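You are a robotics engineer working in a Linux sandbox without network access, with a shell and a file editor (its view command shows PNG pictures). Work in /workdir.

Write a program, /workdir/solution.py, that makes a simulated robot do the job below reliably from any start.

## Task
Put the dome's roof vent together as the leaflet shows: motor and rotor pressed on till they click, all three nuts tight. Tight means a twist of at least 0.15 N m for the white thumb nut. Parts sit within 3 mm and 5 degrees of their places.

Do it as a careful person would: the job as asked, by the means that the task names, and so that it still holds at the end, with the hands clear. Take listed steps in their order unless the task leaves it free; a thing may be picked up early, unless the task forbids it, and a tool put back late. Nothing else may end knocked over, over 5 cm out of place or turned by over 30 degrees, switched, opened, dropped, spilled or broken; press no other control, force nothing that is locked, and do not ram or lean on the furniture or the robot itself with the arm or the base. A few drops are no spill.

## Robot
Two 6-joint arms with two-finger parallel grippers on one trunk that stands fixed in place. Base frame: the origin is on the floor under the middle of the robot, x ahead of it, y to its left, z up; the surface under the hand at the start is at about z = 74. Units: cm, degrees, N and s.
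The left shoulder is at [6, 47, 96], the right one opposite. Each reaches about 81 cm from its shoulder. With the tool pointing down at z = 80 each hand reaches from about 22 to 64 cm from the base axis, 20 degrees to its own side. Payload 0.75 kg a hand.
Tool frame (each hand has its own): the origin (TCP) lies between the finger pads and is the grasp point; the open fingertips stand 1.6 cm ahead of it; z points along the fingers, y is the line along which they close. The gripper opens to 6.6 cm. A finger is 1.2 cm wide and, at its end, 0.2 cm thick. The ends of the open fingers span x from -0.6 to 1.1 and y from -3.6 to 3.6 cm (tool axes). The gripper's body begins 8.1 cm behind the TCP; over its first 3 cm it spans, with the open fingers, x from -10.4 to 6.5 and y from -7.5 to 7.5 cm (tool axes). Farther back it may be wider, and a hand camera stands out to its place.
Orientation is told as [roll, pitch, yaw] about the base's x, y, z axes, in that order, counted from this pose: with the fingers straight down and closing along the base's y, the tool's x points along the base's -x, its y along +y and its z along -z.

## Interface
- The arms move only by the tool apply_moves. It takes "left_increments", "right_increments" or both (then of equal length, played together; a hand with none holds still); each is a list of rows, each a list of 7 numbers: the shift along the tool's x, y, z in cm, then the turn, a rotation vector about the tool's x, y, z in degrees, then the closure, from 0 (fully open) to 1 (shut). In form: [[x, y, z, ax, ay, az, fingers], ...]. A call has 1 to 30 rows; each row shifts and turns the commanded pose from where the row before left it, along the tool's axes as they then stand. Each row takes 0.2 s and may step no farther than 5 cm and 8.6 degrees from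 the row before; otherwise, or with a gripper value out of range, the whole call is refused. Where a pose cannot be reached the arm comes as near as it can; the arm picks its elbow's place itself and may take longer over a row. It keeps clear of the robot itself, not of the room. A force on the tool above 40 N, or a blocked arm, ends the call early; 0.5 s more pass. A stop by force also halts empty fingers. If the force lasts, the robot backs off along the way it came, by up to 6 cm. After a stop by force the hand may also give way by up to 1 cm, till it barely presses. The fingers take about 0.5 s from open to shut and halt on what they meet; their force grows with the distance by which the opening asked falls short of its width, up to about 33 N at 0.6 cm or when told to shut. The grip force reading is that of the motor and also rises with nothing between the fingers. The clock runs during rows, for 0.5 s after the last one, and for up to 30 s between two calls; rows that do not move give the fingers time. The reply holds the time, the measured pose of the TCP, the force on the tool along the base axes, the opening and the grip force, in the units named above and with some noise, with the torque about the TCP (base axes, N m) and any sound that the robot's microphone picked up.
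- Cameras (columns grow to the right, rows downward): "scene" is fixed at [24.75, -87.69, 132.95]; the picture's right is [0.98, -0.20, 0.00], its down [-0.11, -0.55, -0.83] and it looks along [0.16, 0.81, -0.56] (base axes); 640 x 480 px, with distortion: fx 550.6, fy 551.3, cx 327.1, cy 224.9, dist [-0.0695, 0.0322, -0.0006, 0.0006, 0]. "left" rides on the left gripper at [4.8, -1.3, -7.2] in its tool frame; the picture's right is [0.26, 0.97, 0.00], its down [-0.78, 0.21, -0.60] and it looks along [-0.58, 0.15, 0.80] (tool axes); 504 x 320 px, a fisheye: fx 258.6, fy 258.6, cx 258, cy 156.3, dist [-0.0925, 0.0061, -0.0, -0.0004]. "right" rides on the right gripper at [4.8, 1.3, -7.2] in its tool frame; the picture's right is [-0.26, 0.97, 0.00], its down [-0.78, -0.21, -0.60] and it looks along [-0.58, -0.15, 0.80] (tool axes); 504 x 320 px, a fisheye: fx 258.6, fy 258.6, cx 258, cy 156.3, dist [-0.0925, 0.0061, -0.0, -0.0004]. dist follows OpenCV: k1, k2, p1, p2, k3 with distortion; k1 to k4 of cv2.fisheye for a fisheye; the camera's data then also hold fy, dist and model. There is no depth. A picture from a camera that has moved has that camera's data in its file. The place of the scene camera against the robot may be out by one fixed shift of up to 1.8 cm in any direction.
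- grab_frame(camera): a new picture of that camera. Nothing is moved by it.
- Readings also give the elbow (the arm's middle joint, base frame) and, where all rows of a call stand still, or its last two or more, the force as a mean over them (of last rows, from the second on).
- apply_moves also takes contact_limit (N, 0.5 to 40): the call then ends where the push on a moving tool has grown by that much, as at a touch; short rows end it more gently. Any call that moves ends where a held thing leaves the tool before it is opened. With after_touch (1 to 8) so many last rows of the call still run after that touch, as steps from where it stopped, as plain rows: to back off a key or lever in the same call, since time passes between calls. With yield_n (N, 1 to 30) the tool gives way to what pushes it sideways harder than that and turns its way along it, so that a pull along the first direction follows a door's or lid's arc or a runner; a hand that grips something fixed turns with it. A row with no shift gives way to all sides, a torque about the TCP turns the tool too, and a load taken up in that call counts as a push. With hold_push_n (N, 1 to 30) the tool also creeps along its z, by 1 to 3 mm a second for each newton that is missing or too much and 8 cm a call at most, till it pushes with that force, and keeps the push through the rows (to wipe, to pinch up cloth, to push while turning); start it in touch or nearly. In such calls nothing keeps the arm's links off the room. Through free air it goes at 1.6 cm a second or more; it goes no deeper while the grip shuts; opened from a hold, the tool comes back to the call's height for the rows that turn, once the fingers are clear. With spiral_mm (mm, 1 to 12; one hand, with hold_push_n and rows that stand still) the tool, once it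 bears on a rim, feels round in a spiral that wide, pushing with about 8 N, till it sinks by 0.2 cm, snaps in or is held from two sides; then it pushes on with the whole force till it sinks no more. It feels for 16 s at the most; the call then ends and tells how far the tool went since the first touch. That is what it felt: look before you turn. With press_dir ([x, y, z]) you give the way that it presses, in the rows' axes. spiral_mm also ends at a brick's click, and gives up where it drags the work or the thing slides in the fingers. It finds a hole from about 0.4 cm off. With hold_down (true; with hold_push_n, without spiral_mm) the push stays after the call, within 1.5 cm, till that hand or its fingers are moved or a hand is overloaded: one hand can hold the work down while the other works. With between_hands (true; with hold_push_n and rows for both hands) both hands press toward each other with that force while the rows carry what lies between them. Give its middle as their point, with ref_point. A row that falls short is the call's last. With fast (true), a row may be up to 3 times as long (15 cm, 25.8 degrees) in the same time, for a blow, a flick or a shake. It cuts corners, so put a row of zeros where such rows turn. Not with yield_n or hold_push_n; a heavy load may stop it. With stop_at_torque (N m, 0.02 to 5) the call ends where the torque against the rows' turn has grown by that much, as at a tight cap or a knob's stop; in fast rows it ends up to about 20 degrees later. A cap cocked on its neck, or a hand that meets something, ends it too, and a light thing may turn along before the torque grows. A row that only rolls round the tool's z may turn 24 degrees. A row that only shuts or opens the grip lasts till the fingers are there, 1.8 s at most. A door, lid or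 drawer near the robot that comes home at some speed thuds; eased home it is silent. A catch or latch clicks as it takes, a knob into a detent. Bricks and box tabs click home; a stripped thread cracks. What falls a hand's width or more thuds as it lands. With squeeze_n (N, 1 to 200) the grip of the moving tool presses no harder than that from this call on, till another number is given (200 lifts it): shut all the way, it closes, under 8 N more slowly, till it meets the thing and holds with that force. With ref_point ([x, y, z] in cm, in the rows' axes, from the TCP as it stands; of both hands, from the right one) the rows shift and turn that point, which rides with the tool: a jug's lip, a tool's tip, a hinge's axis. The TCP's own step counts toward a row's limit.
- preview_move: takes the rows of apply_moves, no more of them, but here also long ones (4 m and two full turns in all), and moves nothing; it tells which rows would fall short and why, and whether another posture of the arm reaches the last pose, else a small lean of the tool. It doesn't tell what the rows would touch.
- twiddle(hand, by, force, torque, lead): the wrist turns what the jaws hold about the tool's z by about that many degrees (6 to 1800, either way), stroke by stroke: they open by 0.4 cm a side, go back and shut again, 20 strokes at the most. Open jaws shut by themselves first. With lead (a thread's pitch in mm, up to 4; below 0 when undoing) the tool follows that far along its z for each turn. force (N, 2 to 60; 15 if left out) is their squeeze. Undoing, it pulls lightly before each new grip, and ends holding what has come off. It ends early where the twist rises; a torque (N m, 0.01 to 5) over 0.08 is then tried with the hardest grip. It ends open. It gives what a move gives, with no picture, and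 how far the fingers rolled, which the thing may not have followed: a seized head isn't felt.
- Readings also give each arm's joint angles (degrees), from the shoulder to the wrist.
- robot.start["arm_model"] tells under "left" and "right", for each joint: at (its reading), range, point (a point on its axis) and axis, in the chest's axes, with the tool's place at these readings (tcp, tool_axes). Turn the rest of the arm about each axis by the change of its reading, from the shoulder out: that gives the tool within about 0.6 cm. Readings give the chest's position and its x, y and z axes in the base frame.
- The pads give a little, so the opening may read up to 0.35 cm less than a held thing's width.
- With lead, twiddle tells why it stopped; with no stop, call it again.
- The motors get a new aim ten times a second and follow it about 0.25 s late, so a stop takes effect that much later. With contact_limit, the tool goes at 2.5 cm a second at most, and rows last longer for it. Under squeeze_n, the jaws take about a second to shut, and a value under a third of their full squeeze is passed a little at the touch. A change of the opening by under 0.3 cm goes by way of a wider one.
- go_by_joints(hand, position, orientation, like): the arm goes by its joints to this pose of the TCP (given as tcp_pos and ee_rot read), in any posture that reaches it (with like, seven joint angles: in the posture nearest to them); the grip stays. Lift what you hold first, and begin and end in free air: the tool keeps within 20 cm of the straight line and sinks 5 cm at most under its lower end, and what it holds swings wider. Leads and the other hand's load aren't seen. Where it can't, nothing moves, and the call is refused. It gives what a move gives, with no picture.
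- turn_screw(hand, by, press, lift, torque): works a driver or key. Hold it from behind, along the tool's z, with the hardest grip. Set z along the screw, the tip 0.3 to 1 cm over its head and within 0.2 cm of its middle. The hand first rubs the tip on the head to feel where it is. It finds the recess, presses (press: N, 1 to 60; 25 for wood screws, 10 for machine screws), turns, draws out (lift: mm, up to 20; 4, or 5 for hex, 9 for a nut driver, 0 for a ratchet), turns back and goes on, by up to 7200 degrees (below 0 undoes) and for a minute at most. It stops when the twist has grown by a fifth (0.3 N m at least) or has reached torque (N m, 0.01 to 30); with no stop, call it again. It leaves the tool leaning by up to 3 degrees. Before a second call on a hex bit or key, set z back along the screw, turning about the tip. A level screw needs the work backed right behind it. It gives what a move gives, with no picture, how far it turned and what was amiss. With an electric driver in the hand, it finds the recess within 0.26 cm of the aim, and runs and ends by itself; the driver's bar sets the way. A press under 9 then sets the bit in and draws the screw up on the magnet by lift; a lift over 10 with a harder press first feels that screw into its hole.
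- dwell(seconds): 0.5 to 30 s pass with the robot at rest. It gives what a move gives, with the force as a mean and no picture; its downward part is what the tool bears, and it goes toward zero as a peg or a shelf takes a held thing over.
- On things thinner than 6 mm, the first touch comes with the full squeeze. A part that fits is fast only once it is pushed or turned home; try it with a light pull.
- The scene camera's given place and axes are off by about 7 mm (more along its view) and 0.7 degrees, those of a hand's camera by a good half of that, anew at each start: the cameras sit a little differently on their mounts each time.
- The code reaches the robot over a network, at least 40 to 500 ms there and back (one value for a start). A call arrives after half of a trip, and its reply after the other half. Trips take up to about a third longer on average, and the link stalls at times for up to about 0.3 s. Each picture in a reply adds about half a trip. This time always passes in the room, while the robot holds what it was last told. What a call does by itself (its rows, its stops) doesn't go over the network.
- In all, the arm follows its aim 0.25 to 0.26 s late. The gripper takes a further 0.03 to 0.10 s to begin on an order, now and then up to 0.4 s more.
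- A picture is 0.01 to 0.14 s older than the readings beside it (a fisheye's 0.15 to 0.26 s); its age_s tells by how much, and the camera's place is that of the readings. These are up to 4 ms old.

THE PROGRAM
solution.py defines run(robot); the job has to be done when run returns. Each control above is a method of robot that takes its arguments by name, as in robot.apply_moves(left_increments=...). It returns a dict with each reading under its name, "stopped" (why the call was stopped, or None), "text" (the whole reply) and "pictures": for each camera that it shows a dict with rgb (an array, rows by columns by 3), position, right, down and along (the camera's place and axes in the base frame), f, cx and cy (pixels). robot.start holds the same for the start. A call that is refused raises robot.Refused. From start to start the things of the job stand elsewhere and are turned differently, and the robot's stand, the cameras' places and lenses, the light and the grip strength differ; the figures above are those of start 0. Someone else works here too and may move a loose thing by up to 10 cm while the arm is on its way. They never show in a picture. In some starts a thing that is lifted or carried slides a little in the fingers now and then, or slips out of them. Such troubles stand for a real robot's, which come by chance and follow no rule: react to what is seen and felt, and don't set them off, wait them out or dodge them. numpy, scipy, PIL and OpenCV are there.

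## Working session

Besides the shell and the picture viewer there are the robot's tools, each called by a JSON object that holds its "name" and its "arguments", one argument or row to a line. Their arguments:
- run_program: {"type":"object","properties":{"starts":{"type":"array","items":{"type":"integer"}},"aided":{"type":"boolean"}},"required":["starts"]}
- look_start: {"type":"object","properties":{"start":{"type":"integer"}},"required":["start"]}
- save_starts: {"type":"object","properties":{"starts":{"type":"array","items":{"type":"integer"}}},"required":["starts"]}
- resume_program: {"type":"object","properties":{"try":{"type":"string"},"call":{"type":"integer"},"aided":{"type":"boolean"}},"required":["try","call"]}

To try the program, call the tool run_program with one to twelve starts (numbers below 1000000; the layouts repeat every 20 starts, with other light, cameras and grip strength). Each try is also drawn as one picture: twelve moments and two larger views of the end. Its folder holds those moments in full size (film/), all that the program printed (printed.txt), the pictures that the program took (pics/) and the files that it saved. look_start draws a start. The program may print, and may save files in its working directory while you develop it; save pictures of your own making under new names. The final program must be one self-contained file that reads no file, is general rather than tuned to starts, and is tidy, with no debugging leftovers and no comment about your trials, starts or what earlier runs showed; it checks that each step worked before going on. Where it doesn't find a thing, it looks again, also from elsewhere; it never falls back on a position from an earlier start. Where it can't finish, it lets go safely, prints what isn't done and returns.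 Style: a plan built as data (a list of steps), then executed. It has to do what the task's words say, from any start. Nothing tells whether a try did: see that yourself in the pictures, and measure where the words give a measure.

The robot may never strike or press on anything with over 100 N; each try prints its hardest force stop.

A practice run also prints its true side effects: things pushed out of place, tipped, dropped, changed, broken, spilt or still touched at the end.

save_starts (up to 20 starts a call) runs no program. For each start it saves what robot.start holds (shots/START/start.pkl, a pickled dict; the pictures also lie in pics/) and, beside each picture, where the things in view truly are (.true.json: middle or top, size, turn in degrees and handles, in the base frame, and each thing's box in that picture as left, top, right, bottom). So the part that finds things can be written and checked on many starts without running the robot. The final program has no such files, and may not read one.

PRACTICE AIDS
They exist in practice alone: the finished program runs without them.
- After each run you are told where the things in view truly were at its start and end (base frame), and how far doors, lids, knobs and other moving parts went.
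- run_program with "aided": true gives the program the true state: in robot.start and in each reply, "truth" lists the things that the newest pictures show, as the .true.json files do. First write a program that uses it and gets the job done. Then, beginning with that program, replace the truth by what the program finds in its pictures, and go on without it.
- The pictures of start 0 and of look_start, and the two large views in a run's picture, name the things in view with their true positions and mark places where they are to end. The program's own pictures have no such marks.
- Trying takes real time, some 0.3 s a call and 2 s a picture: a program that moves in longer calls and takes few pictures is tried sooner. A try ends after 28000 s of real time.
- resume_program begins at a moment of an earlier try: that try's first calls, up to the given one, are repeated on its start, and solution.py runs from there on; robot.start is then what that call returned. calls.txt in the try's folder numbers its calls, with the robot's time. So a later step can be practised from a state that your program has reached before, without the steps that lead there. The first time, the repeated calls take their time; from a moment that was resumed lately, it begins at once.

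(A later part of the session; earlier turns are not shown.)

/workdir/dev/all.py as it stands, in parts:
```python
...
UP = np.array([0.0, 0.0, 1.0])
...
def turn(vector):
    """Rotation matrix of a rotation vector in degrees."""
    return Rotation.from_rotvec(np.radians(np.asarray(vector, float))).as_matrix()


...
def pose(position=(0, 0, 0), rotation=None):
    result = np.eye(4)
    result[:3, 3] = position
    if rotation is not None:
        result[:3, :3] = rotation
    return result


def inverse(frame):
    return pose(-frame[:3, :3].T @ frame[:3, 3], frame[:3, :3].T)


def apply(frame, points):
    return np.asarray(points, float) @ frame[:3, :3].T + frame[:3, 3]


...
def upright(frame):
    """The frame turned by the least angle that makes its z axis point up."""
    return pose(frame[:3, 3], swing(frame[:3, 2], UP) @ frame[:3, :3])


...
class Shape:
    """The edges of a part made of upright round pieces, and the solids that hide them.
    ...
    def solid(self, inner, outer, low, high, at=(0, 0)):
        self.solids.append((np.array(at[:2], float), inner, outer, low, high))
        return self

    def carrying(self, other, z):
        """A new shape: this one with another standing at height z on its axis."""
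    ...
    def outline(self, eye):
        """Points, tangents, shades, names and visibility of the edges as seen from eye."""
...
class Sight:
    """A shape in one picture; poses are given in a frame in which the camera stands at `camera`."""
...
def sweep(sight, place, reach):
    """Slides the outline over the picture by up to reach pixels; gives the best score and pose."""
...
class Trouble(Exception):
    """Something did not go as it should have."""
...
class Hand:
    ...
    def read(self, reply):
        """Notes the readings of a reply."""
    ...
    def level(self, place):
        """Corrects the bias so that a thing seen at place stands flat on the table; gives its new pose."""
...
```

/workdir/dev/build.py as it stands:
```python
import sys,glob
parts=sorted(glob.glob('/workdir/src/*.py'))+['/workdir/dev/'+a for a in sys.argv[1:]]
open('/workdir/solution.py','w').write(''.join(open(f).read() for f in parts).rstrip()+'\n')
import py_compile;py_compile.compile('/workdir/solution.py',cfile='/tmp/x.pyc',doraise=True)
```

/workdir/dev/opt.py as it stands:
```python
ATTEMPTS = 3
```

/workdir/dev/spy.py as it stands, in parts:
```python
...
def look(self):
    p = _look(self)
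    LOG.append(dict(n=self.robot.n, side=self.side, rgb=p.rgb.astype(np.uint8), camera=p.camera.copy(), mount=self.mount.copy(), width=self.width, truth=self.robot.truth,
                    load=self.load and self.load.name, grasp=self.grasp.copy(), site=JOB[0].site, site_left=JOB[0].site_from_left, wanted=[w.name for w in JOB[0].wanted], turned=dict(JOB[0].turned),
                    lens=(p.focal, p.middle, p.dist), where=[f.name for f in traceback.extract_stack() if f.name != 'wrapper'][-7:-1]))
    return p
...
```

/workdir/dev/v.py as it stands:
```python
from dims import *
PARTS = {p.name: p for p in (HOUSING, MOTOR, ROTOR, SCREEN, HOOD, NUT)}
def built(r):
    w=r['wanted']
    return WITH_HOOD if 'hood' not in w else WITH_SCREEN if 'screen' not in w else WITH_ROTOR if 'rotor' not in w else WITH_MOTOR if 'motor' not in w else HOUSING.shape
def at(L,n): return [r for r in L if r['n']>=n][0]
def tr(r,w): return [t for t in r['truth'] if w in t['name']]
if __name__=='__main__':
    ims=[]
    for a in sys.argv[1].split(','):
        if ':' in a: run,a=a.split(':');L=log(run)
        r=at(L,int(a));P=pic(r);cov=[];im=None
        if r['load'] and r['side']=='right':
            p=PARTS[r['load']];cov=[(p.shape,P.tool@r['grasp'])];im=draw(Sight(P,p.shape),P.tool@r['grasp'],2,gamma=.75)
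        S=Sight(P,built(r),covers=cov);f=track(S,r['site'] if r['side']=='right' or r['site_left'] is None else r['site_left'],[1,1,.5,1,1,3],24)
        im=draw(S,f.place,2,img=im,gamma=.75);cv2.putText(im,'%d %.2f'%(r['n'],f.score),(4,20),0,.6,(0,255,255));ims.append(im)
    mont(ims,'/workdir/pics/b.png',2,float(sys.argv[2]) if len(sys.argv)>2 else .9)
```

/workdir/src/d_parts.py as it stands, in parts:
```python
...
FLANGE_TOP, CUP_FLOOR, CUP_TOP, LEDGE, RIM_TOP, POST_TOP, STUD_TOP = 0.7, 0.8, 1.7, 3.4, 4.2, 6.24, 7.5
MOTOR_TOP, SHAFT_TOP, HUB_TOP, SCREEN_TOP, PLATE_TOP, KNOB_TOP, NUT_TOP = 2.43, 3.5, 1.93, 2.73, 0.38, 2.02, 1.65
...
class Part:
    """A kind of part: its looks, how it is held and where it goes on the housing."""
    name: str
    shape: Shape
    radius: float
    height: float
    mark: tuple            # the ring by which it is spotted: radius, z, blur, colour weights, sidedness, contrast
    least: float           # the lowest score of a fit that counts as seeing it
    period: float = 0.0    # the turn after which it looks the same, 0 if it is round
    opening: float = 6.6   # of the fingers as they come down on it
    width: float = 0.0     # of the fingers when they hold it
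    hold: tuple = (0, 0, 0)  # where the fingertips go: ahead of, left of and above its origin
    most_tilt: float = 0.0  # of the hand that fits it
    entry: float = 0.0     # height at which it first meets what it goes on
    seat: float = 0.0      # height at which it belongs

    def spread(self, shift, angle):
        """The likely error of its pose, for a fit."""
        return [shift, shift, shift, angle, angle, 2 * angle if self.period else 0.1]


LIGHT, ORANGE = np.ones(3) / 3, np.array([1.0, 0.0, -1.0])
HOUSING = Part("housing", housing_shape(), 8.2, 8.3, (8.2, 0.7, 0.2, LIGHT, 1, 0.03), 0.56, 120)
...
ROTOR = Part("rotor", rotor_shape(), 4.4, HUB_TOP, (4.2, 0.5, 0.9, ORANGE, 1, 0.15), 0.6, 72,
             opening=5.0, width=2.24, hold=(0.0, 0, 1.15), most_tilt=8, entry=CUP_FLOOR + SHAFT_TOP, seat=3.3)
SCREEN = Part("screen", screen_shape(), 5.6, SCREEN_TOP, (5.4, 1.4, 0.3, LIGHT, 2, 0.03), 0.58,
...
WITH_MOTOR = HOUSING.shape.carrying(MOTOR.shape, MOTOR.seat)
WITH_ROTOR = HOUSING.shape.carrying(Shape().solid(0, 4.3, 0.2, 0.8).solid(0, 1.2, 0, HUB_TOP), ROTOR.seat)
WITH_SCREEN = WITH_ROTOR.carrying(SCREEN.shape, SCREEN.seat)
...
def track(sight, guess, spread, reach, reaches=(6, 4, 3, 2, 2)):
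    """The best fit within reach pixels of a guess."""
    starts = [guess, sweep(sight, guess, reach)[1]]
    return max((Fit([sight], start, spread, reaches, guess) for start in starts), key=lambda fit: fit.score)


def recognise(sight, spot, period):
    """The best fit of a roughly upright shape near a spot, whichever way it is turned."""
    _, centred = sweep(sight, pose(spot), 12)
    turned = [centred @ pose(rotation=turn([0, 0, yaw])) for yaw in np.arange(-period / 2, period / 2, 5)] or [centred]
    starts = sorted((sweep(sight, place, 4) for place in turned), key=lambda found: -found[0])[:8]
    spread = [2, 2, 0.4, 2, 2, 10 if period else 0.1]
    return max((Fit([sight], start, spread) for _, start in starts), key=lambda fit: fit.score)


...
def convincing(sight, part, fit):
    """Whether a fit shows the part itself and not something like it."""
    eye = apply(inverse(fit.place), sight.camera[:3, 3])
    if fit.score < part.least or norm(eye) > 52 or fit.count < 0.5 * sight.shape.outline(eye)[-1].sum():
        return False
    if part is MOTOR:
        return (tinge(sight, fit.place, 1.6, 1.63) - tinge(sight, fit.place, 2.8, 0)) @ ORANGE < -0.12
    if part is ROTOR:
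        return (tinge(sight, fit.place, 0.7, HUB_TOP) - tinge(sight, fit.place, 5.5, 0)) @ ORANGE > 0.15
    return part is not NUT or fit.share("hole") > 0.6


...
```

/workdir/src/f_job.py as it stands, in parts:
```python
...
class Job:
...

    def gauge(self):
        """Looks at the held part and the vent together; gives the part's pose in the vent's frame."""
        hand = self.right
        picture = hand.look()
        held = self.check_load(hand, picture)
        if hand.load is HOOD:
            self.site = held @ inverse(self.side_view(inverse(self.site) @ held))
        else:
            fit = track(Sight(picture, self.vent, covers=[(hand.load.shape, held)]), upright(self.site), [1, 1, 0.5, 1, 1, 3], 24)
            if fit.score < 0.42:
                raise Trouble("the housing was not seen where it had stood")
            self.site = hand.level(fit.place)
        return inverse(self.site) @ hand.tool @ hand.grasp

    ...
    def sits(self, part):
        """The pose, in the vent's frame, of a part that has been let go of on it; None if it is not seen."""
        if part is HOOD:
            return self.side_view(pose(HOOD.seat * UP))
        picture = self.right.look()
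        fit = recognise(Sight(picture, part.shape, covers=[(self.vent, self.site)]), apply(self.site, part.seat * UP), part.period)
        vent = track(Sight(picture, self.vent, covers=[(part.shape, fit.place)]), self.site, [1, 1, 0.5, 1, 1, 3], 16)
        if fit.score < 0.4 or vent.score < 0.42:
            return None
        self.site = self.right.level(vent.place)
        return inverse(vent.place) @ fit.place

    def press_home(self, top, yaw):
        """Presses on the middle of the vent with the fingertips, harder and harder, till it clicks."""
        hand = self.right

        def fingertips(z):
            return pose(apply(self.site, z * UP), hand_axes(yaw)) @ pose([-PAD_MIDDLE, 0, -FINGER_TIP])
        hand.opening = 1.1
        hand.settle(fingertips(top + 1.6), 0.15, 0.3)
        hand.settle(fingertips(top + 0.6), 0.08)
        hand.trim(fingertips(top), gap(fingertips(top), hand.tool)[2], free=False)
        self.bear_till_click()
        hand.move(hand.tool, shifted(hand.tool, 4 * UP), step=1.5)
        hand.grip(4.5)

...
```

View /workdir/pics/b.png

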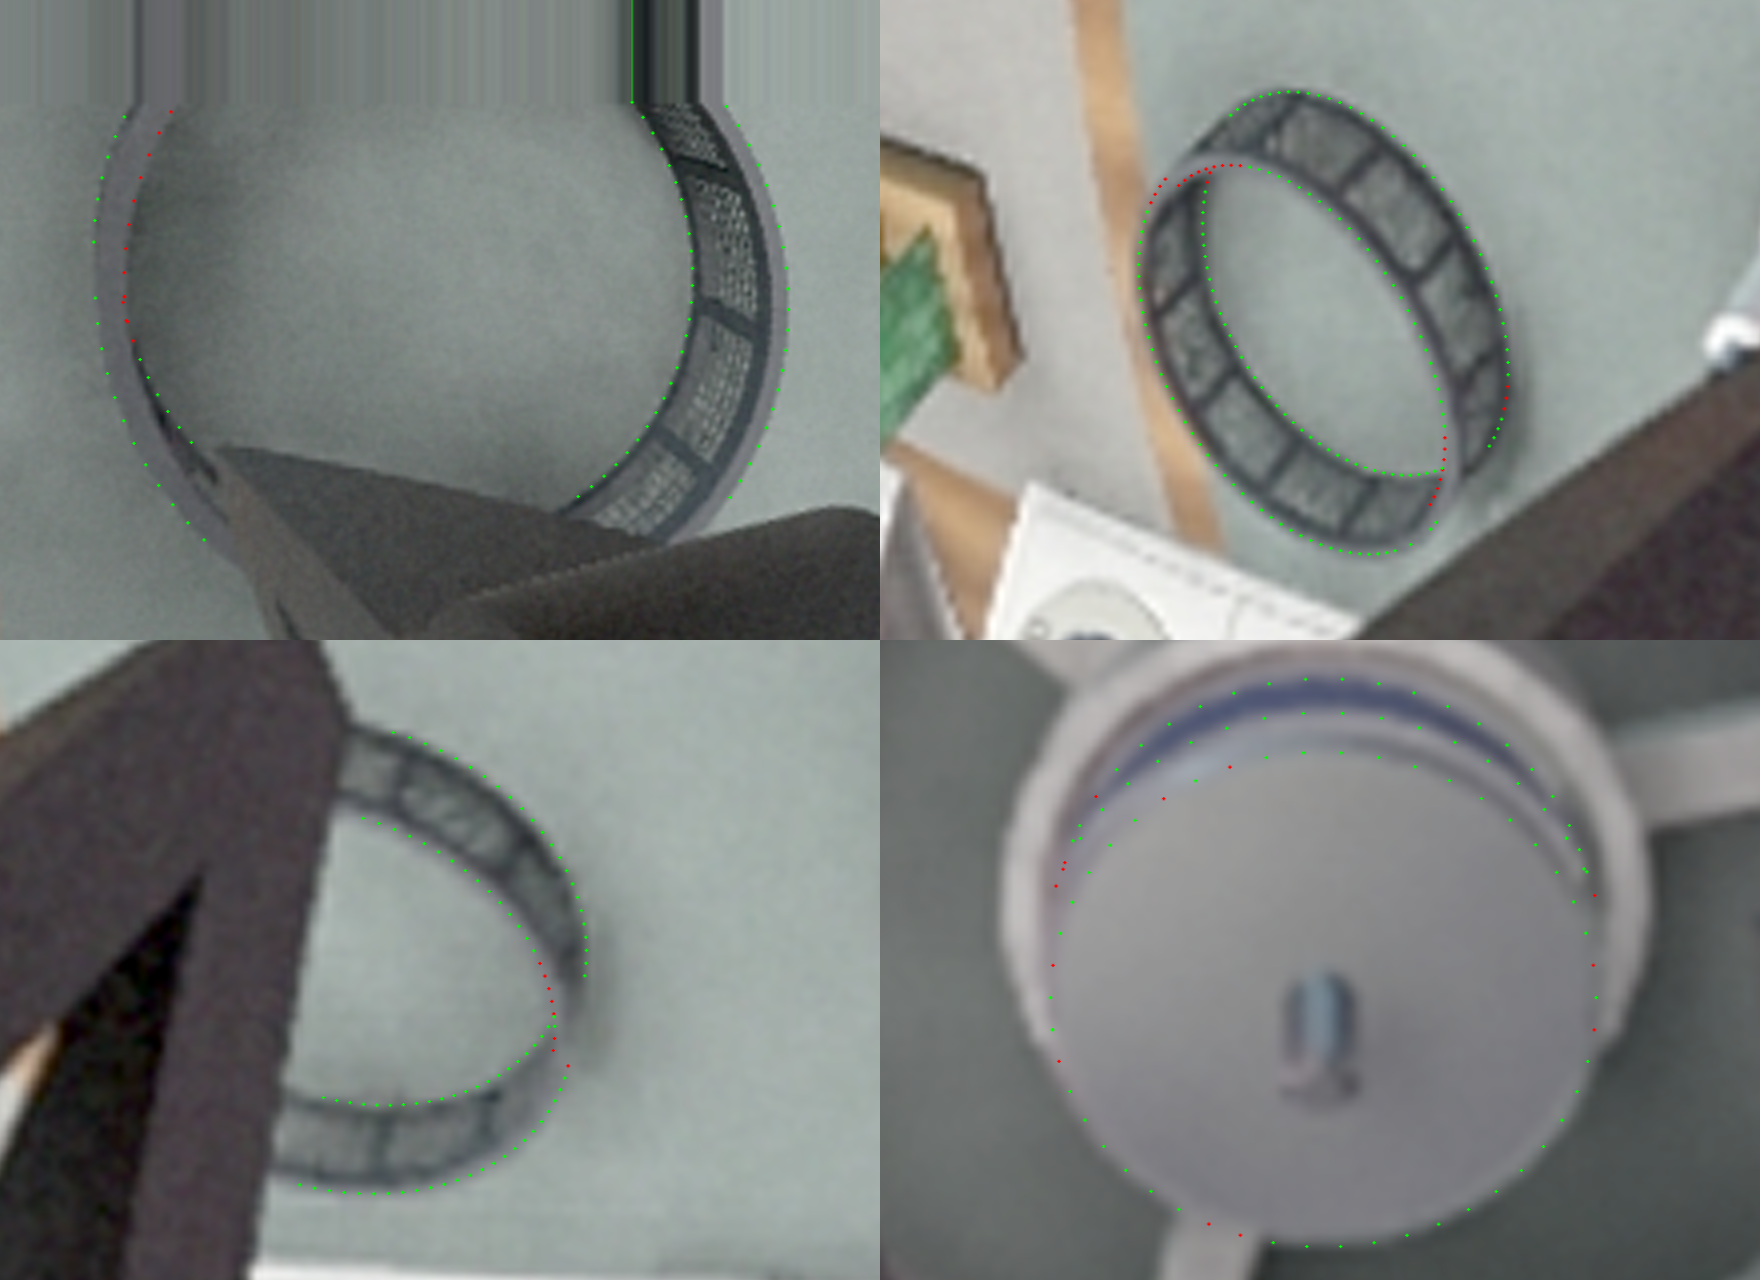

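```bash
cd /workdir; python3 - <<'E'
import re
p='src/d_parts.py';s=open(p).read()
s=s.replace('''    seat: float = 0.0      # height at which it belongs

''','''    seat: float = 0.0      # height at which it belongs
    cover: Shape = None    # what it hides of other things, if that is more than its shape does

    def __post_init__(self):
        self.cover = self.cover or self.shape

''')
s=s.replace("entry=CUP_FLOOR + SHAFT_TOP, seat=3.3)","entry=CUP_FLOOR + SHAFT_TOP, seat=3.3,\n             cover=Shape().solid(0, 4.3, 0.2, 0.8).solid(0, 1.2, 0, HUB_TOP))")
s=s.replace("carrying(Shape().solid(0, 4.3, 0.2, 0.8).solid(0, 1.2, 0, HUB_TOP), ROTOR.seat)","carrying(ROTOR.cover, ROTOR.seat)")
s=s.replace("fit.count < 0.5 * sight.shape.outline(eye)[-1].sum()","fit.count < min(0.5 * sight.shape.outline(eye)[-1].sum(), 70)")
s=s.replace('''def recognise(sight, spot, period):
    """The best fit of a roughly upright shape near a spot, whichever way it is turned."""
    _, centred = sweep(sight, pose(spot), 12)
    turned = [centred @ pose(rotation=turn([0, 0, yaw])) for yaw in np.arange(-period / 2, period / 2, 5)] or [centred]
    starts = sorted((sweep(sight, place, 4) for place in turned), key=lambda found: -found[0])[:8]
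    spread = [2, 2, 0.4, 2, 2, 10 if period else 0.1]
''','''def recognise(sight, spot, period, lean=2):
    """The best fit of a roughly upright shape near a spot, whichever way it is turned."""
    yaws = np.arange(-period / 2, period / 2, 5) if period else [0]
    turned = [start @ pose(rotation=turn([0, 0, yaw])) for start in (pose(spot), sweep(sight, pose(spot), 12)[1]) for yaw in yaws]
    starts = sorted((sweep(sight, place, 4) for place in turned), key=lambda found: -found[0])[:8]
    spread = [2, 2, 0.4, lean, lean, 10 if period else 0.1]
''')
open(p,'w').write(s)

p='src/f_job.py';s=open(p).read()
s=s.replace('''            fit = track(Sight(picture, self.vent, covers=[(hand.load.shape, held)]), upright(self.site), [1, 1, 0.5, 1, 1, 3], 24)
            if fit.score < 0.42:
                raise Trouble("the housing was not seen where it had stood")
            self.site = hand.level(fit.place)
''','''            self.see_vent(picture, hand.load, held)
''')
s=s.replace('''    def gauge(self):''','''    def see_vent(self, picture, part, place):
        """Measures the vent in a picture of the right camera, in which a part at place hides some of it."""
        fit = track(Sight(picture, self.vent, covers=[(part.cover, place)]), upright(self.site), [1, 1, 0.5, 1, 1, 4], 24)
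        if fit.score < 0.42:
            raise Trouble("the housing was not seen where it had stood")
        self.site = self.right.level(fit.place)
        picture.camera = self.right.tool @ self.right.mount

    def gauge(self):''')
a=s.index("        picture = self.right.look()\n        fit = recognise(Sight(picture, part.shape, covers");b=s.index("    def press_home")
s=s[:a]+'''        picture = self.right.look()
        self.see_vent(picture, part, self.site @ pose(part.seat * UP))
        sight = Sight(picture, part.shape, covers=[(HOUSING.shape, self.site)])
        fit = max((recognise(sight, apply(self.site, z * UP), part.period, 5) for z in (part.seat, part.entry)), key=lambda fit: fit.score)
        return inverse(self.site) @ fit.place if fit.score > 0.45 else None

'''+s[b:]
open(p,'w').write(s)
E
echo "ATTEMPTS = 2" > dev/opt.py; python3 dev/build.py spy.py opt.py
```

```text
(no output)
```

{"name": "run_program", "arguments": {
  "starts": [0,2],
  "aided": true
}}

```text
start 0: the program ran to its end; ended at 418 s after 341 calls; force stops 1, the hardest at 45 N; side effects: none; picture: runs/023_start0/film.png
truly, at the start (base frame, cm): vent housing middle [48.2, -14.2, 77.8], turned -90.0 degrees; insect screen middle [51.8, -35.2, 75.4], turned -86.0 degrees; solar hood middle [50.7, 5.8, 75.0], turned -90.0 degrees; fan motor middle [29.8, -17.8, 75.7], turned -105.0 degrees; fan rotor middle [36.7, -31.1, 75.0], turned -90.0 degrees; white thumb nut middle [29.5, 3.2, 74.8], turned -123.0 degrees; white thumb nut middle [28.7, -9.0, 74.8], turned -67.0 degrees; white thumb nut middle [34.9, -5.3, 74.8], turned -82.0 degrees; brass post middle [35.7, -59.2, 79.8], turned -90.0 degrees; brass post middle [40.7, -59.2,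 79.8], turned -90.0 degrees; green mosaic pane middle [54.7, -52.9, 79.4], turned 0.0 degrees; yellow mosaic pane middle [54.7, -56.5, 79.4], turned 0.0 degrees; vent leaflet middle [72.0, -31.2, 87.3], turned -90.0 degrees; brass post middle [35.7, -64.2, 79.8], turned -90.0 degrees; brass post middle [40.7, -64.2, 79.8], turned -90.0 degrees; purple mosaic pane middle [54.7, -60.1, 79.4], turned 0.0 degrees
truly, at the end (base frame, cm): vent housing middle [52.2, -21.5, 77.8], turned -157.0 degrees; insect screen middle [52.2, -21.6, 78.8], turned -136.0 degrees; solar hood middle [52.2, -21.5, 81.2], turned -157.0 degrees; white thumb nut middle [29.5, 3.2, 74.8], turned -123.0 degrees; white thumb nut middle [45.5, -20.7, 81.6], turned -134.0 degrees; white thumb nut middle [33.1, -20.2, 74.8], turned -106.0 degrees; brass post middle [35.7, -59.2, 79.8], turned -90.0 degrees; brass post middle [40.7, -59.2, 79.8], turned -90.0 degrees; brass post middle [35.7, -64.2, 79.8], turned -90.0 degrees; brass post middle [40.7, -64.2, 79.8], turned -90.0 degrees; green mosaic pane middle [54.7, -52.9, 79.4], turned 0.0 degrees; post holder middle [38.2, -64.2, 74.9], turned -90.0 degrees; yellow mosaic pane middle [54.7, -56.5, 79.4], turned 0.0 degrees; brass post middle [35.7, -69.2, 79.8], turned -90.0 degrees; brass post middle [40.7, -69.2, 79.8], turned -90.0 degrees; purple mosaic pane middle [54.7, -60.1, 79.4], turned 0.0 degrees
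truly, parts that move: dome door turns from 0 (shut) to 95 (open) degrees: 0 at the start, 0 to 0 on the way, 0 at the end
set the hood on the studs: the hood left the fingers
screw the first nut tight: the nut was not seen on its stud
screw the first nut tight: the right hand was stopped (stopped in row 8 (right hand): the force on the tool passed its limit at 45Not done: screw the first nut tight; screw the second nut tight; screw the third nut tight; take the hands clear
 real 807 cpu 15

start 2: the program ran to its end; ended at 95 s after 73 calls; force stops 0; side effects: none; picture: runs/023_start2/film.png
truly, at the start (base frame, cm): vent housing middle [47.8, -12.7, 77.8], turned -93.0 degrees; insect screen middle [52.7, -32.2, 75.4], turned -90.0 degrees; solar hood middle [50.7, 5.8, 75.0], turned -90.0 degrees; fan motor middle [28.5, -20.3, 75.7], turned -94.0 degrees; fan rotor middle [39.4, -36.2, 75.0], turned -76.0 degrees; white thumb nut middle [35.6, 9.3, 74.8], turned -68.0 degrees; white thumb nut middle [30.3, 2.8, 74.8], turned -95.0 degrees; white thumb nut middle [31.7, -6.0, 74.8], turned -105.0 degrees; brass post middle [35.7, -59.2, 79.8], turned -90.0 degrees; brass post middle [40.7, -59.2, 79.8], turned -90.0 degrees; green mosaic pane middle [54.7, -52.9, 79.4], turned 0.0 degrees; vent leaflet middle [72.0, -31.2, 87.3], turned -90.0 degrees; yellow mosaic pane middle [54.7, -56.5, 79.4], turned 0.0 degrees
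truly, at the end (base frame, cm): vent housing middle [47.8, -12.7, 77.8], turned -93.0 degrees; insect screen middle [52.7, -32.2, 75.4], turned -90.0 degrees; solar hood middle [50.7, 5.8, 75.0], turned -90.0 degrees; fan motor middle [47.8, -12.7, 76.5], turned -120.0 degrees; fan rotor middle [39.4, -36.2, 75.0], turned -76.0 degrees; white thumb nut middle [35.6, 9.3, 74.8], turned -68.0 degrees; white thumb nut middle [30.3, 2.8, 74.8], turned -95.0 degrees; white thumb nut middle [31.7, -6.0, 74.8], turned -105.0 degrees; brass post middle [35.7, -59.2, 79.8], turned -90.0 degrees; brass post middle [40.7, -59.2, 79.8], turned -90.0 degrees; brass post middle [35.7, -64.2, 79.8], turned -90.0 degrees; brass post middle [40.7, -64.2, 79.8], turned -90.0 degrees; green mosaic pane middle [54.7, -52.9, 79.4], turned 0.0 degrees; yellow mosaic pane middle [54.7, -56.5, 79.4], turned 0.0 degrees; post holder middle [38.2, -64.2, 74.9], turned -90.0 degrees; brass post middle [35.7, -69.2, 79.8], turned -90.0 degrees
truly, parts that move: dome door turns from 0 (shut) to 95 (open) degrees: 0 at the start, 0 to 0 on the way, 0 at the end
press the motor into its cup till it clicks: the motor was not seen in its seat
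press the motor into its cup till it clicks: no motor was found
Not done: press the motor into its cup till it clicks; press the rotor onto the shaft till it clicks; set the screen on its ledge; real 141 cpu 15
```

```bash
cd /workdir; sed -n '/== set the screen/,$p' runs/023_start0/out.txt | cut -c1-230; echo -----; grep -n "sits" runs/023_start2/out.txt runs/023_start0/out.txt | cut -c1-230
```

```text
== set the screen on its ledge
> 72 86.2 take right screen [ 51.47 -35.55  73.36] y-0.0 t[-0.  0.]
   74 notice [[ 52.08 -34.42  74.06] y0.0 t[0. 0.]] r0.56 r0.54 r0.83   
   80 take  r0.56 r0.54 r0.83 0.83/89 0.79/81 0.71/68 G [0.44 5.44 2.96] [-0.3  0.8] TRUE [51.7, -35.4, 75.4] y-84 t0 | [48.1, -14.3, 77.8] y-90 t0 
> 81 99.8 insert [0. 0. 0.] 28.77 0.60
   82 gauge [-0.03 -0.2   9.53] y15.6 t[ 0.1 -1.2] 0.83/67 0.83/148 G [0.51 5.35 2.9 ] [-0.2 -0.1] TRUE [48.1, -14.6, 84.9] y-70 t1 | [48.1, -14.3, 77.8] y-90 t0 
   84 gauge [ 0.11 -0.11  5.5 ] y15.8 t[0.1 0.3] 0.87/67 0.77/84 G [0.5  5.35 2.9 ] [-0.3 -0.3] TRUE [48.2, -14.5, 80.8] y-70 t0 | [48.1, -14.3, 77.8] y-90 t0 
   86 gauge [-0.01 -0.05  4.7 ] y16.0 t[0.2 0.3] 0.81/67 0.79/73 G [0.5  5.36 2.9 ] [-0.3 -0.3] TRUE [48.0, -14.4, 80.0] y-70 t0 | [48.1, -14.3, 77.8] y-90 t0 
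   88 gauge [0.06 0.21 2.86] y16.6 t[10.6 -6.2] 0.55/74 0.85/70 G [0.3  5.55 3.49] [ -6.3 -11.3] TRUE [48.0, -14.4, 78.8] y-70 t0 | [48.1, -14.3, 77.8] y-90 t0 
> 89 107.3 let_go right 4
   93 sits [ 0.05 -0.08  3.55] y1.3 t[0.3 2.7] 0.92/79 r0.69 r0.63  TRUE [48.1, -14.4, 78.8] y-70 t0 | [48.1, -14.3, 77.8] y-90 t0 
CHECK 4 93 t 111.0 real 174 lag [-0.3 -2.   0.1 -0.3 -0.9 -0.2  0.1  0.2  1.1  0.2 -0.1  0.2]
== set the hood on the studs
> 93 111.0 take right hood [50.7   5.87 74.05] y-1.6 t[-0. -0.]
   95 notice [[50.09  6.6  73.85] y-0.8 t[ 0. -0.]] r0.94 r0.94   
   106 take  r0.94 r0.94 0.91/213 0.90/178 0.90/163 G [0.95 0.01 2.17] [-31.9  -0.9] TRUE [50.6, 5.7, 75.0] y-90 t0 | [48.1, -14.3, 77.8] y-90 t0 
   ! 107 128.6 apply_moves {'stopped': 'stopped in row 8 (right hand): the held thing left the tool; the commanded pose is now the measured one'}
set the hood on the studs: the hood left the fingers
> 107 128.6 recover
   109 overlook True 0.75/306  TRUE [48.1, -14.3, 77.8] y-90 t0 b[ 0.1 -0.2  2.3 -0.3]
   111 notice [[29.78  3.23 73.93] y0.0 t[-0.  0.], [28.71 -8.89 73.88] y-0.0 t[-0.  0.]] r0.84 r0.90 r0.66 r0.52 r0.51   
   113 notice [[50.33  4.93 73.84] y-4.2 t[0. 0.], [28.32 -8.92 73.94] y0.0 t[ 0. -0.], [29.39  3.32 73.89] y0.0 t[ 0. -0.], [34.57 -5.33 73.9 ] y-0.0 t[-0.  0.]] r0.91 r0.90 r0.85 r0.94 r0.86 r0.54 r0.50   
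> 113 137.8 take right hood [50.33  4.93 73.84] y-4.2 t[0. 0.]
   115 notice [[49.81  6.05 73.84] y-3.9 t[-0.  0.]] r0.93 r0.93   
   123 take  r0.93 r0.93 0.91/206 0.90/176 0.90/163 G [0.96 0.   2.14] [-30.5  -0.6] TRUE [50.3, 5.3, 75.0] y-93 t0 | [48.1, -14.3, 77.8] y-90 t0 
> 124 154.4 stand_by
> 125 158.1 insert [0. 0. 0.] 63.20 0.60
   127 gauge [-0.2  -0.68  8.92] y-0.7 t[-1.5  0.5] 0.83/162 0.69/273 0.57/236 0.64/233 G [0.97 0.   2.14] [-30.3  -0.6] TRUE [47.9, -15.0, 83.9] y-91 t1 | [48.1, -14.3, 77.8] y-90 t0 
   134 gauge [ 0.12 -0.05  8.62] y-0.2 t[-0.9 -0.3] 0.83/162 0.70/274 0.61/207 0.62/207 G [0.97 0.   2.14] [-30.3  -0.5] TRUE [48.2, -14.4, 83.6] y-90 t1 | [48.1, -14.3, 77.8] y-90 t0 
   138 gauge [ 0.01 -0.17  7.95] y-0.2 t[-0.1 -0.1] 0.82/162 0.68/274 0.65/173 0.65/173 G [0.97 0.   2.15] [-30.3  -0.5] TRUE [48.1, -14.5, 83.0] y-90 t0 | [48.1, -14.3, 77.8] y-90 t0 
   146 gauge [-0.1  -0.1   7.77] y0.3 t[-0.2  0.3] 0.83/162 0.67/275 0.70/155 0.70/155 G [0.97 0.   2.15] [-30.3  -0.6] TRUE [48.0, -14.4, 82.8] y-90 t0 | [48.1, -14.3, 77.8] y-90 t0 
   154 gauge [-0.02 -0.07  7.8 ] y0.0 t[-0.3  0.1] 0.82/162 0.69/275 0.71/156 0.71/156 G [0.97 0.   2.15] [-30.3  -0.5] TRUE [48.0, -14.4, 82.8] y-90 t0 | [48.1, -14.3, 77.8] y-90 t0 
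   157 gauge [-0.08 -0.11  6.56] y-0.0 t[-0.1 -0.1] 0.83/162 0.66/277 0.71/133 0.71/133 G [0.97 0.   2.15] [-30.3  -0.6] TRUE [47.9, -14.5, 81.6] y-90 t0 | [48.0, -14.4, 77.8] y-90 t0 
> 158 186.6 let_go right 4
   162 sits [-0.08 -0.11  6.26] y-0.1 t[-0.2  0.2] 0.73/281 0.70/120 0.70/120  TRUE [47.9, -14.5, 81.2] y-90 t0 | [48.0, -14.5, 77.8] y-90 t0 
CHECK 5 162 t 190.3 real 313 lag [-0.6 -2.1 -0.  -0.4 -0.2 -0.3 -0.1 -0.1  1.2  0.   0.3  0. ]
== screw the first nut tight
> 162 190.3 start_nut 2
> 162 190.3 take right nut [28.32 -8.92 73.94] y0.0 t[ 0. -0.]
   165 notice [[28.39 -8.77 73.97] y0.0 t[ 0. -0.], [34.72 -5.1  73.81] y0.0 t[-0. -0.]] r0.87 r0.87 r0.85   
   175 take  r0.87 r0.87 r0.85 0.90/77 0.85/77 0.85/77 0.88/55 G [ 0.35 -0.01  2.03] [-0.2 -0. ] TRUE [28.7, -9.1, 74.9] y-66 t0 | [48.0, -14.5, 77.8] y-90 t0 
   177 gauge [-3.9  -5.48  9.34] y-21.9 t[0.3 0. ] 0.80/55 0.87/148 G [ 0.35 -0.02  2.04] [-0.4  0. ] TRUE [44.0, -20.0, 84.1] y-90 t1 | [48.0, -14.5, 77.8] y-90 t0 
> 178 213.5 insert [-3.4  -5.89  0.  ] 200.28 0.28
   179 gauge [-4.03 -5.81  8.15] y142.7 t[ 0.8 -0. ] 0.69/55 0.88/142 G [ 0.34 -0.01  2.06] [-0.4 -0. ] TRUE [43.9, -20.3, 83.0] y75 t0 | [48.0, -14.5, 77.8] y-90 t0 
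   181 gauge [-3.26 -5.8   8.54] y142.2 t[-0.3 -0.5] 0.60/53 0.89/150 G [ 0.35 -0.02  2.08] [-0.4  0. ] TRUE [44.6, -20.3, 83.4] y75 t1 | [48.0, -14.5, 77.8] y-90 t0 
   188 gauge [-3.29 -5.92  7.86] y142.4 t[-1.3 -0.2] 0.62/54 0.88/147 G [ 0.35 -0.02  2.07] [-0.6  0. ] TRUE [44.6, -20.4, 82.7] y75 t2 | [48.0, -14.5, 77.8] y-90 t0 
   192 gauge [-3.27 -5.86  7.87] y142.6 t[-1.4 -0.3] 0.66/54 0.89/147 G [ 0.33 -0.02  2.11] [-0.6 -0. ] TRUE [44.6, -20.3, 82.8] y75 t2 | [48.0, -14.5, 77.8] y-90 t0 
   198 gauge [-3.21 -5.84  7.92] y142.3 t[-1.4 -0.6] 0.61/53 0.89/147 G [ 0.33 -0.03  2.12] [-0.7 -0. ] TRUE [44.7, -20.3, 82.8] y75 t2 | [48.0, -14.5, 77.8] y-90 t0 
   203 gauge [-3.5  -5.89  7.32] y141.5 t[2.6 1.4] 0.71/53 0.88/143 G [0.3  0.01 1.97] [ 3.5 -0.3] TRUE [44.6, -20.5, 82.1] y75 t0 | [48.0, -14.6, 77.8] y-90 t0 
   205 gauge [-3.47 -5.89  7.23] y172.1 t[1.4 2.6] 0.73/53 0.88/97 G [0.3  0.01 1.89] [ 3.2 -0.2] TRUE [44.6, -20.5, 82.0] y109 t0 | [48.0, -14.6, 77.8] y-90 t0 
> 205 241.8 run_down 2
   210 regrip_nut  0.87/143 G [0.41 0.   2.09] [0.4 0.1] TRUE [44.6, -20.6, 82.0] y109 t0 | [48.0, -14.6, 77.8] y-89 t0 
   217 regrip_nut  0.45/137 G [0.3  0.   1.95] [-0.3 -0.1] TRUE [44.9, -20.4, 81.9] y139 t0 | [49.1, -15.0, 77.8] y-97 t0 
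   224 regrip_nut  0.88/136 G [0.28 0.   2.07] [ 0.1 -0. ] TRUE [45.4, -20.4, 81.8] y167 t0 | [49.3, -14.9, 77.8] y-96 t0 
   231 regrip_nut  0.88/134 G [0.31 0.   2.03] [0.1 0.2] TRUE [45.4, -20.8, 81.7] y-154 t0 | [49.7, -15.5, 77.8] y-99 t0 
   236 regrip_nut RAISED 0.06/147  TRUE [45.4, -20.7, 81.7] y-120 t0 | [52.2, -21.5, 77.8] y-157 t0 
screw the first nut tight: the nut was not seen on its stud
> 236 298.0 recover
> 236 298.0 let_go right 5
   242 overlook False 0.16/276  TRUE [45.4, -20.7, 81.7] y-120 t0 | [52.2, -21.5, 77.8] y-157 t0 b[ 0.  -0.3  2.7 -0.4]
   246 overlook True 0.85/289  TRUE [52.2, -21.5, 77.8] y-157 t0 b[ 0.  -0.2  2.6 -0.7]
> 246 314.5 start_nut 2
> 246 314.5 take right nut [34.72 -5.1  73.81] y0.0 t[-0. -0.]
   248 notice [[34.57 -4.7  74.01] y0.0 t[-0.  0.]] r0.88 r0.88 r0.75   
   263 take  r0.88 r0.88 r0.75 0.88/77 0.86/77 0.85/77 0.87/54 G [ 0.24 -0.02  2.24] [0.5 0.5] TRUE [34.9, -5.3, 74.9] y-83 t0 | [52.2, -21.5, 77.8] y-157 t0 
   265 gauge [-3.58 -6.08  9.53] y47.0 t[-0.1 -0.8] 0.79/54 0.89/164 G [ 0.25 -0.01  2.23] [0.5 0.4] TRUE [45.4, -20.7, 81.7] y-120 t0 | [45.2, -20.7, 84.4] y-103 t0 | [52.2, -21.5, 77.8] y-157 t0 
> 266 337.7 insert [-3.4  -5.89  0.  ] 199.26 0.28
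   267 gauge [-3.62 -6.23  8.82] y-149.5 t[0.9 1.5] 0.66/54 0.79/82 G [ 0.26 -0.02  2.2 ] [0.6 0.5] TRUE [45.4, -20.7, 81.7] y-120 t0 | [45.1, -20.7, 83.6] y60 t1 | [52.2, -21.5, 77.8] y-157 t0 
   269 gauge [-3.42 -5.94  8.6 ] y-148.5 t[0.6 1. ] 0.70/53 0.87/84 G [ 0.26 -0.02  2.21] [0.8 0.4] TRUE [45.4, -20.7, 81.7] y-120 t0 | [45.4, -20.8, 83.4] y61 t0 | [52.2, -21.5, 77.8] y-157 t0 
   276 gauge [-3.45 -5.6   8.54] y-148.4 t[0.9 0.6] 0.70/53 0.86/96 G [ 0.25 -0.03  2.19] [1.  0.5] TRUE [45.4, -20.7, 81.6] y-119 t0 | [45.7, -20.6, 83.3] y61 t0 | [52.2, -21.5, 77.8] y-157 t0 
   283 gauge [-3.44 -5.56  8.55] y-148.6 t[0.8 0.7] 0.73/53 0.86/97 G [ 0.21 -0.02  2.12] [1.4 0.6] TRUE [45.5, -20.7, 81.6] y-120 t0 | [45.7, -20.6, 83.3] y60 t0 | [52.2, -21.5, 77.8] y-157 t0 
   290 gauge [-3.44 -5.55  8.57] y-148.4 t[0.8 0.9] 0.76/53 0.86/98 G [ 0.22 -0.02  2.09] [1.7 0.6] TRUE [45.5, -20.7, 81.6] y-120 t0 | [45.7, -20.6, 83.3] y60 t0 | [52.2, -21.5, 77.8] y-157 t0 
   298 gauge [-3.38 -5.5   8.63] y-148.4 t[1.1 1.6] 0.59/51 0.87/101 G [ 0.12 -0.02  1.53] [3.3 0.9] TRUE [45.5, -20.7, 81.6] y-127 t0 | [45.8, -20.6, 83.3] y52 t0 | [52.2, -21.5, 77.8] y-157 t0 
   300 gauge [-3.39 -5.51  8.63] y-148.3 t[1.2 2.7] 0.73/51 0.86/101 G [ 0.11 -0.01  1.51] [3.2 0.7] TRUE [45.5, -20.7, 81.6] y-127 t0 | [45.8, -20.6, 83.3] y52 t0 | [52.2, -21.5, 77.8] y-157 t0 
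   307 gauge [-3.4  -5.52  8.58] y-148.2 t[0.9 2.1] 0.73/51 0.86/101 G [ 0.08 -0.02  1.54] [3.  0.6] TRUE [45.5, -20.7, 81.6] y-128 t0 | [45.8, -20.6, 83.3] y51 t0 | [52.2, -21.5, 77.8] y-157 t0 
   314 gauge [-3.4  -5.52  8.58] y-148.6 t[0.7 2. ] 0.73/51 0.86/101 G [ 0.09 -0.02  1.53] [2.8 0.5] TRUE [45.5, -20.7, 81.6] y-128 t0 | [45.8, -20.6, 83.3] y51 t0 | [52.2, -21.5, 77.8] y-157 t0 
   321 gauge [-3.4  -5.53  8.58] y-148.5 t[0.8 2. ] 0.73/51 0.86/101 G [ 0.08 -0.02  1.54] [2.9 0.4] TRUE [45.5, -20.7, 81.6] y-128 t0 | [45.8, -20.6, 83.3] y51 t0 | [52.2, -21.5, 77.8] y-157 t0 
   ! 328 397.7 apply_moves {'stopped': 'stopped in row 8 (right hand): the force on the tool passed its limit at 45 N (the readings are from after the stop); the commanded pose is now the measured one'}
screw the first nut tight: the right hand was stopped (stopped in row 8 (right hand): the force on the tool passed its limit at 45 N (the readings are from after the stop); the commanded pose is now the measured one)
Not done: screw the first nut tight; screw the second nut tight; screw the third nut tight; take the hands clear
CHECK 8 328 t 397.7 real 778 lag [-0.6 -0.2  0.7 -0.5 -0.3 -0.3 -0.   1.7  2.   0.1  0.6  0.2]
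== take the hands clear
> 328 397.7 recover
> 330 401.8 put_down right
> 337 410.8 let_go right 5
-----
runs/023_start2/out.txt:20:   46 sits [-0.38 -0.1   1.54] y7.1 t[-0.5  0.6] 0.78/259 r0.81 r0.83  TRUE [47.8, -12.7, 76.5] y-120 t0 | [47.8, -12.7, 77.8] y-93 t0 
runs/023_start0/out.txt:20:   45 sits [-0.04  0.03  0.85] y1.1 t[-0.1 -0.7] 0.78/255 r0.90 r0.91  TRUE [48.2, -14.2, 76.5] y-128 t0 | [48.2, -14.2, 77.8] y-90 t0 
runs/023_start0/out.txt:33:   72 sits [-0.02 -0.01  3.27] y-18.3 t[-0.1 -0. ] 0.80/209 r0.86 r0.86  TRUE [48.1, -14.2, 78.3] y-90 t0 | [48.1, -14.3, 77.8] y-90 t0 
runs/023_start0/out.txt:45:   93 sits [ 0.05 -0.08  3.55] y1.3 t[0.3 2.7] 0.92/79 r0.69 r0.63  TRUE [48.1, -14.4, 78.8] y-70 t0 | [48.1, -14.3, 77.8] y-90 t0 
runs/023_start0/out.txt:69:   162 sits [-0.08 -0.11  6.26] y-0.1 t[-0.2  0.2] 0.73/281 0.70/120 0.70/120  TRUE [47.9, -14.5, 81.2] y-90 t0 | [48.0, -14.5, 77.8] y-90 t0 
```

```bash
cd /workdir; awk '$1>=176 && $1<=236' runs/023_start0/moves.txt | sed 's/ents=//; s/regrip_nut/rg/; s/start_nut/st/' | cut -c1-190; cd dev; python3 v.py 023_start0:88,93,146,210 .8
```

```text
176 210.4 st/travel/move r 12 [44.4, -19.87, 85.29] [-1.8, 0.4, 36.9] F [0.6, -0.2, 1.3] T [-0.1, 0.16, 0.0] w 2.37 32.6 
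178 213.5 fasten/st/roll r 8 oint=[ 0.35 -0.02  0.  ] [43.72, -20.53, 84.14] [2.2, -1.2, -158.4] F [4.9, 4.4, -0.8] T [-0.16, 0.13, 0.03] w 2.37 32.4 
180 215.1 insert/settle/move r 1 [44.3, -20.5, 84.43] [2.0, -0.3, -158.6] F [-0.5, -0.5, -3.2] T [-0.03, 0.15, -0.01] w 2.37 32.9 
182 216.7 insert/settle/move r 1 [44.18, -20.56, 83.91] [2.5, 0.2, -158.3] F [2.6, 0.7, 2.7] T [-0.13, 0.17, 0.02] w 2.37 33.0 
183 217.8 insert/settle/trim r 1 [44.41, -20.54, 83.83] [2.6, 0.8, -158.2] F [4.6, 2.7, 0.1] T [-0.08, 0.18, -0.01] w 2.37 32.3 
184 218.8 insert/settle/trim r 1 [44.45, -20.51, 83.82] [2.6, 1.0, -158.3] F [3.9, 3.9, 0.0] T [0.02, 0.06, -0.01] w 2.37 33.1 
185 219.8 insert/settle/trim r 1 [44.44, -20.53, 83.82] [2.6, 0.9, -158.5] F [3.7, 2.1, -0.5] T [0.05, -0.01, 0.0] w 2.37 32.8 
186 220.8 insert/settle/trim r 1 [44.4, -20.66, 83.84] [2.9, 0.7, -158.2] F [1.1, 0.2, -1.8] T [0.16, -0.17, -0.03] w 2.37 32.5 
187 221.8 insert/settle/trim r 1 [44.37, -20.62, 83.84] [2.7, 0.7, -158.4] F [-1.7, -1.6, -0.8] T [-0.08, 0.01, 0.02] w 2.34 33.1 
189 223.3 insert/settle/trim r 1 [44.31, -20.47, 83.86] [2.2, 0.6, -158.5] F [-0.3, -0.2, -0.8] T [0.01, -0.14, 0.04] w 2.34 33.3 
190 224.2 insert/settle/trim r 1 [44.35, -20.55, 83.84] [2.5, 0.7, -158.3] F [-2.3, -1.1, -0.2] T [0.0, 0.07, 0.01] w 2.34 33.3 
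191 225.2 insert/settle/trim r 1 [44.37, -20.55, 83.85] [2.5, 0.7, -158.3] F [0.1, -0.1, 0.3] T [-0.01, 0.1, -0.04] w 2.34 32.8 
193 226.8 insert/settle/trim r 1 [44.23, -20.62, 83.86] [2.5, 0.2, -158.6] F [-4.1, -3.0, -1.0] T [0.1, -0.21, 0.0] w 2.34 33.0 
194 227.8 insert/settle/trim r 1 [44.46, -20.59, 83.89] [2.6, 0.8, -158.2] F [0.4, 1.9, 0.0] T [-0.05, 0.19, -0.05] w 2.34 33.1 
195 228.8 insert/settle/trim r 1 [44.41, -20.49, 83.89] [2.2, 0.7, -158.6] F [1.6, 1.1, -1.4] T [0.07, -0.18, -0.02] w 2.34 33.4 
196 229.7 insert/settle/trim r 1 [44.3, -20.71, 83.92] [2.6, 0.3, -158.5] F [-3.8, -2.7, -1.4] T [0.15, -0.17, -0.02] w 2.34 32.8 
197 230.8 insert/settle/trim r 1 [44.45, -20.55, 83.95] [2.3, 0.8, -158.6] F [2.4, 2.7, 0.1] T [-0.16, 0.12, 0.0] w 2.34 33.0 
199 232.2 insert/settle/trim r 1 [44.29, -20.59, 83.91] [2.3, 0.3, -158.5] F [-4.1, -3.0, -1.1] T [0.07, -0.2, 0.01] w 2.34 32.4 
200 233.2 insert/settle/trim r 1 [44.54, -20.56, 83.96] [2.4, 1.0, -158.3] F [1.7, 3.6, -0.7] T [-0.06, 0.18, -0.03] w 2.34 33.4 
201 234.2 insert/settle/trim r 1 [44.42, -20.6, 83.97] [2.4, 0.7, -158.6] F [-2.1, -2.1, -1.4] T [0.08, -0.2, 0.05] w 2.34 33.0 
202 236.0 st/insert/trim r 5 [44.41, -20.65, 83.18] [2.4, 0.5, -158.6] F [-0.3, 0.0, 9.2] T [-0.13, 0.18, -0.02] w 2.34 32.6 
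204 241.8 fasten/st/roll r 22 oint=[0.3  0.01 0.  ] [44.55, -20.78, 83.02] [2.3, -1.0, -127.8] F [-2.0, -1.2, 12.7] T [0.02, 0.1, 0.03] w 2.34 33.6 
206 243.4 run_down/rg/move r 1 [44.53, -20.78, 83.04] [2.3, -1.0, -128.0] F [-6.1, -3.8, -3.3] T [0.12, -0.29, -0.03] w 2.34 32.6 
207 245.4 run_down/rg/grip r 1 [44.53, -20.79, 83.04] [2.3, -1.0, -128.0] F [2.5, 1.5, 0.1] T [-0.04, 0.1, -0.03] w 4.23 0.1 
208 249.2 run_down/rg/roll r 15 oint=[0. 0. 0.] [44.55, -20.77, 83.09] [2.4, 0.4, -159.0] F [-1.7, -0.8, 0.4] T [-0.07, 0.17, 0.0] w 4.23 0.0 
210 250.9 run_down/rg/grip r 1 [44.55, -20.73, 83.12] [2.5, 0.4, -158.5] F [-5.8, -4.1, 0.1] T [0.08, -0.19, 0.0] w 2.37 32.8 
211 254.7 fasten/run_down/roll r 15 oint=[0.41 0.   0.  ] [44.91, -20.65, 83.01] [2.2, -0.9, -127.0] F [8.0, 7.1, 2.4] T [-0.26, 0.02, -0.04] w 2.37 32.5 
212 255.6 run_down/rg/move r 1 [44.9, -20.65, 83.01] [2.2, -0.8, -127.3] F [-2.7, 0.0, -2.0] T [0.01, -0.21, 0.0] w 2.37 32.9 
213 256.8 run_down/rg/grip r 1 [44.9, -20.65, 83.03] [2.2, -0.9, -127.0] F [-3.6, -1.9, -1.0] T [0.14, -0.16, -0.01] w 4.17 0.2 
214 260.5 run_down/rg/roll r 14 oint=[0. 0. 0.] [44.98, -20.57, 83.13] [2.3, 0.5, -159.0] F [2.4, 1.1, -0.7] T [-0.07, 0.08, 0.03] w 4.17 0.2 
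216 262.0 rg/settle/move r 1 [44.98, -20.57, 82.82] [2.7, 0.1, -158.2] F [-6.9, -5.7, 0.2] T [0.13, -0.12, -0.02] w 4.17 0.1 
217 263.2 run_down/rg/grip r 1 [44.98, -20.52, 82.81] [2.7, -0.1, -158.1] F [-7.8, -5.7, 0.8] T [0.21, -0.19, 0.02] w 2.25 32.7 
218 267.0 fasten/run_down/roll r 15 oint=[0.3 0.  0. ] [45.42, -20.52, 82.69] [2.4, -1.3, -127.7] F [7.9, 6.4, 6.3] T [0.04, 0.3, -0.05] w 2.22 32.9 
219 268.0 run_down/rg/move r 1 [45.42, -20.51, 82.69] [2.4, -1.2, -127.9] F [-1.3, 0.2, -0.8] T [0.09, -0.03, 0.0] w 2.22 33.3 
220 269.2 run_down/rg/grip r 1 [45.42, -20.51, 82.7] [2.4, -1.2, -127.9] F [-0.7, -0.5, -1.3] T [0.06, -0.12, -0.03] w 4.23 0.0 
221 273.0 run_down/rg/roll r 15 oint=[0. 0. 0.] [45.45, -20.53, 82.75] [2.7, 0.1, -159.2] F [-0.2, -0.3, -1.2] T [-0.11, 0.11, -0.03] w 4.23 0.1 
223 274.5 rg/settle/move r 1 [45.42, -20.49, 82.91] [2.5, 0.1, -158.8] F [6.3, 5.3, -2.7] T [-0.03, -0.1, 0.04] w 4.23 0.1 
224 276.2 run_down/rg/grip r 1 [45.39, -20.49, 82.93] [2.4, 0.1, -158.8] F [7.3, 5.6, 0.6] T [-0.21, 0.05, -0.01] w 2.34 33.0 
225 280.0 fasten/run_down/roll r 15 oint=[0.28 0.   0.  ] [45.49, -20.77, 82.89] [2.0, -1.1, -128.2] F [8.3, 5.9, -3.7] T [-0.22, 0.06, 0.02] w 2.22 32.8 
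226 281.0 run_down/rg/move r 1 [45.5, -20.78, 82.9] [1.9, -1.1, -128.2] F [0.9, 0.7, -2.0] T [-0.23, -0.05, 0.01] w 2.22 33.0 
227 282.2 run_down/rg/grip r 1 [45.45, -20.82, 82.92] [1.9, -1.3, -128.2] F [-4.0, -3.3, -1.8] T [0.13, -0.16, -0.02] w 4.23 0.1 
228 285.8 run_down/rg/roll r 14 oint=[0. 0. 0.] [45.63, -20.77, 82.97] [2.3, 0.4, -160.0] F [-3.2, -3.2, -0.4] T [0.12, -0.17, 0.04] w 4.23 0.0 
230 287.3 rg/settle/move r 1 [45.47, -20.9, 82.81] [2.4, 0.0, -159.4] F [8.4, 5.6, -1.3] T [-0.08, 0.2, -0.07] w 4.23 0.1 
231 288.4 run_down/rg/grip r 1 [45.43, -20.88, 82.83] [2.6, 0.1, -159.1] F [6.5, 4.2, 0.9] T [0.03, 0.15, -0.02] w 2.37 33.2 
232 292.3 fasten/run_down/roll r 15 oint=[0.31 0.   0.  ] [45.62, -20.97, 83.08] [2.1, -1.3, -128.1] F [6.6, 3.5, -2.7] T [-0.1, 0.26, 0.01] w 2.37 32.9 
233 293.3 run_down/rg/move r 1 [45.6, -20.96, 83.04] [2.1, -1.2, -127.9] F [-3.0, -1.0, -1.5] T [-0.15, -0.19, -0.01] w 2.37 33.0 
234 294.4 run_down/rg/grip r 1 [45.6, -20.98, 83.12] [2.0, -1.4, -127.9] F [-4.9, -2.6, -0.9] T [0.08, -0.09, 0.0] w 4.17 0.1 
235 298.0 run_down/rg/roll r 14 oint=[0. 0. 0.] [45.65, -20.96, 83.2] [2.5, 0.0, -160.5] F [0.8, 0.1, -0.3] T [-0.02, 0.0, -0.01] w 4.17 0.1 
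```

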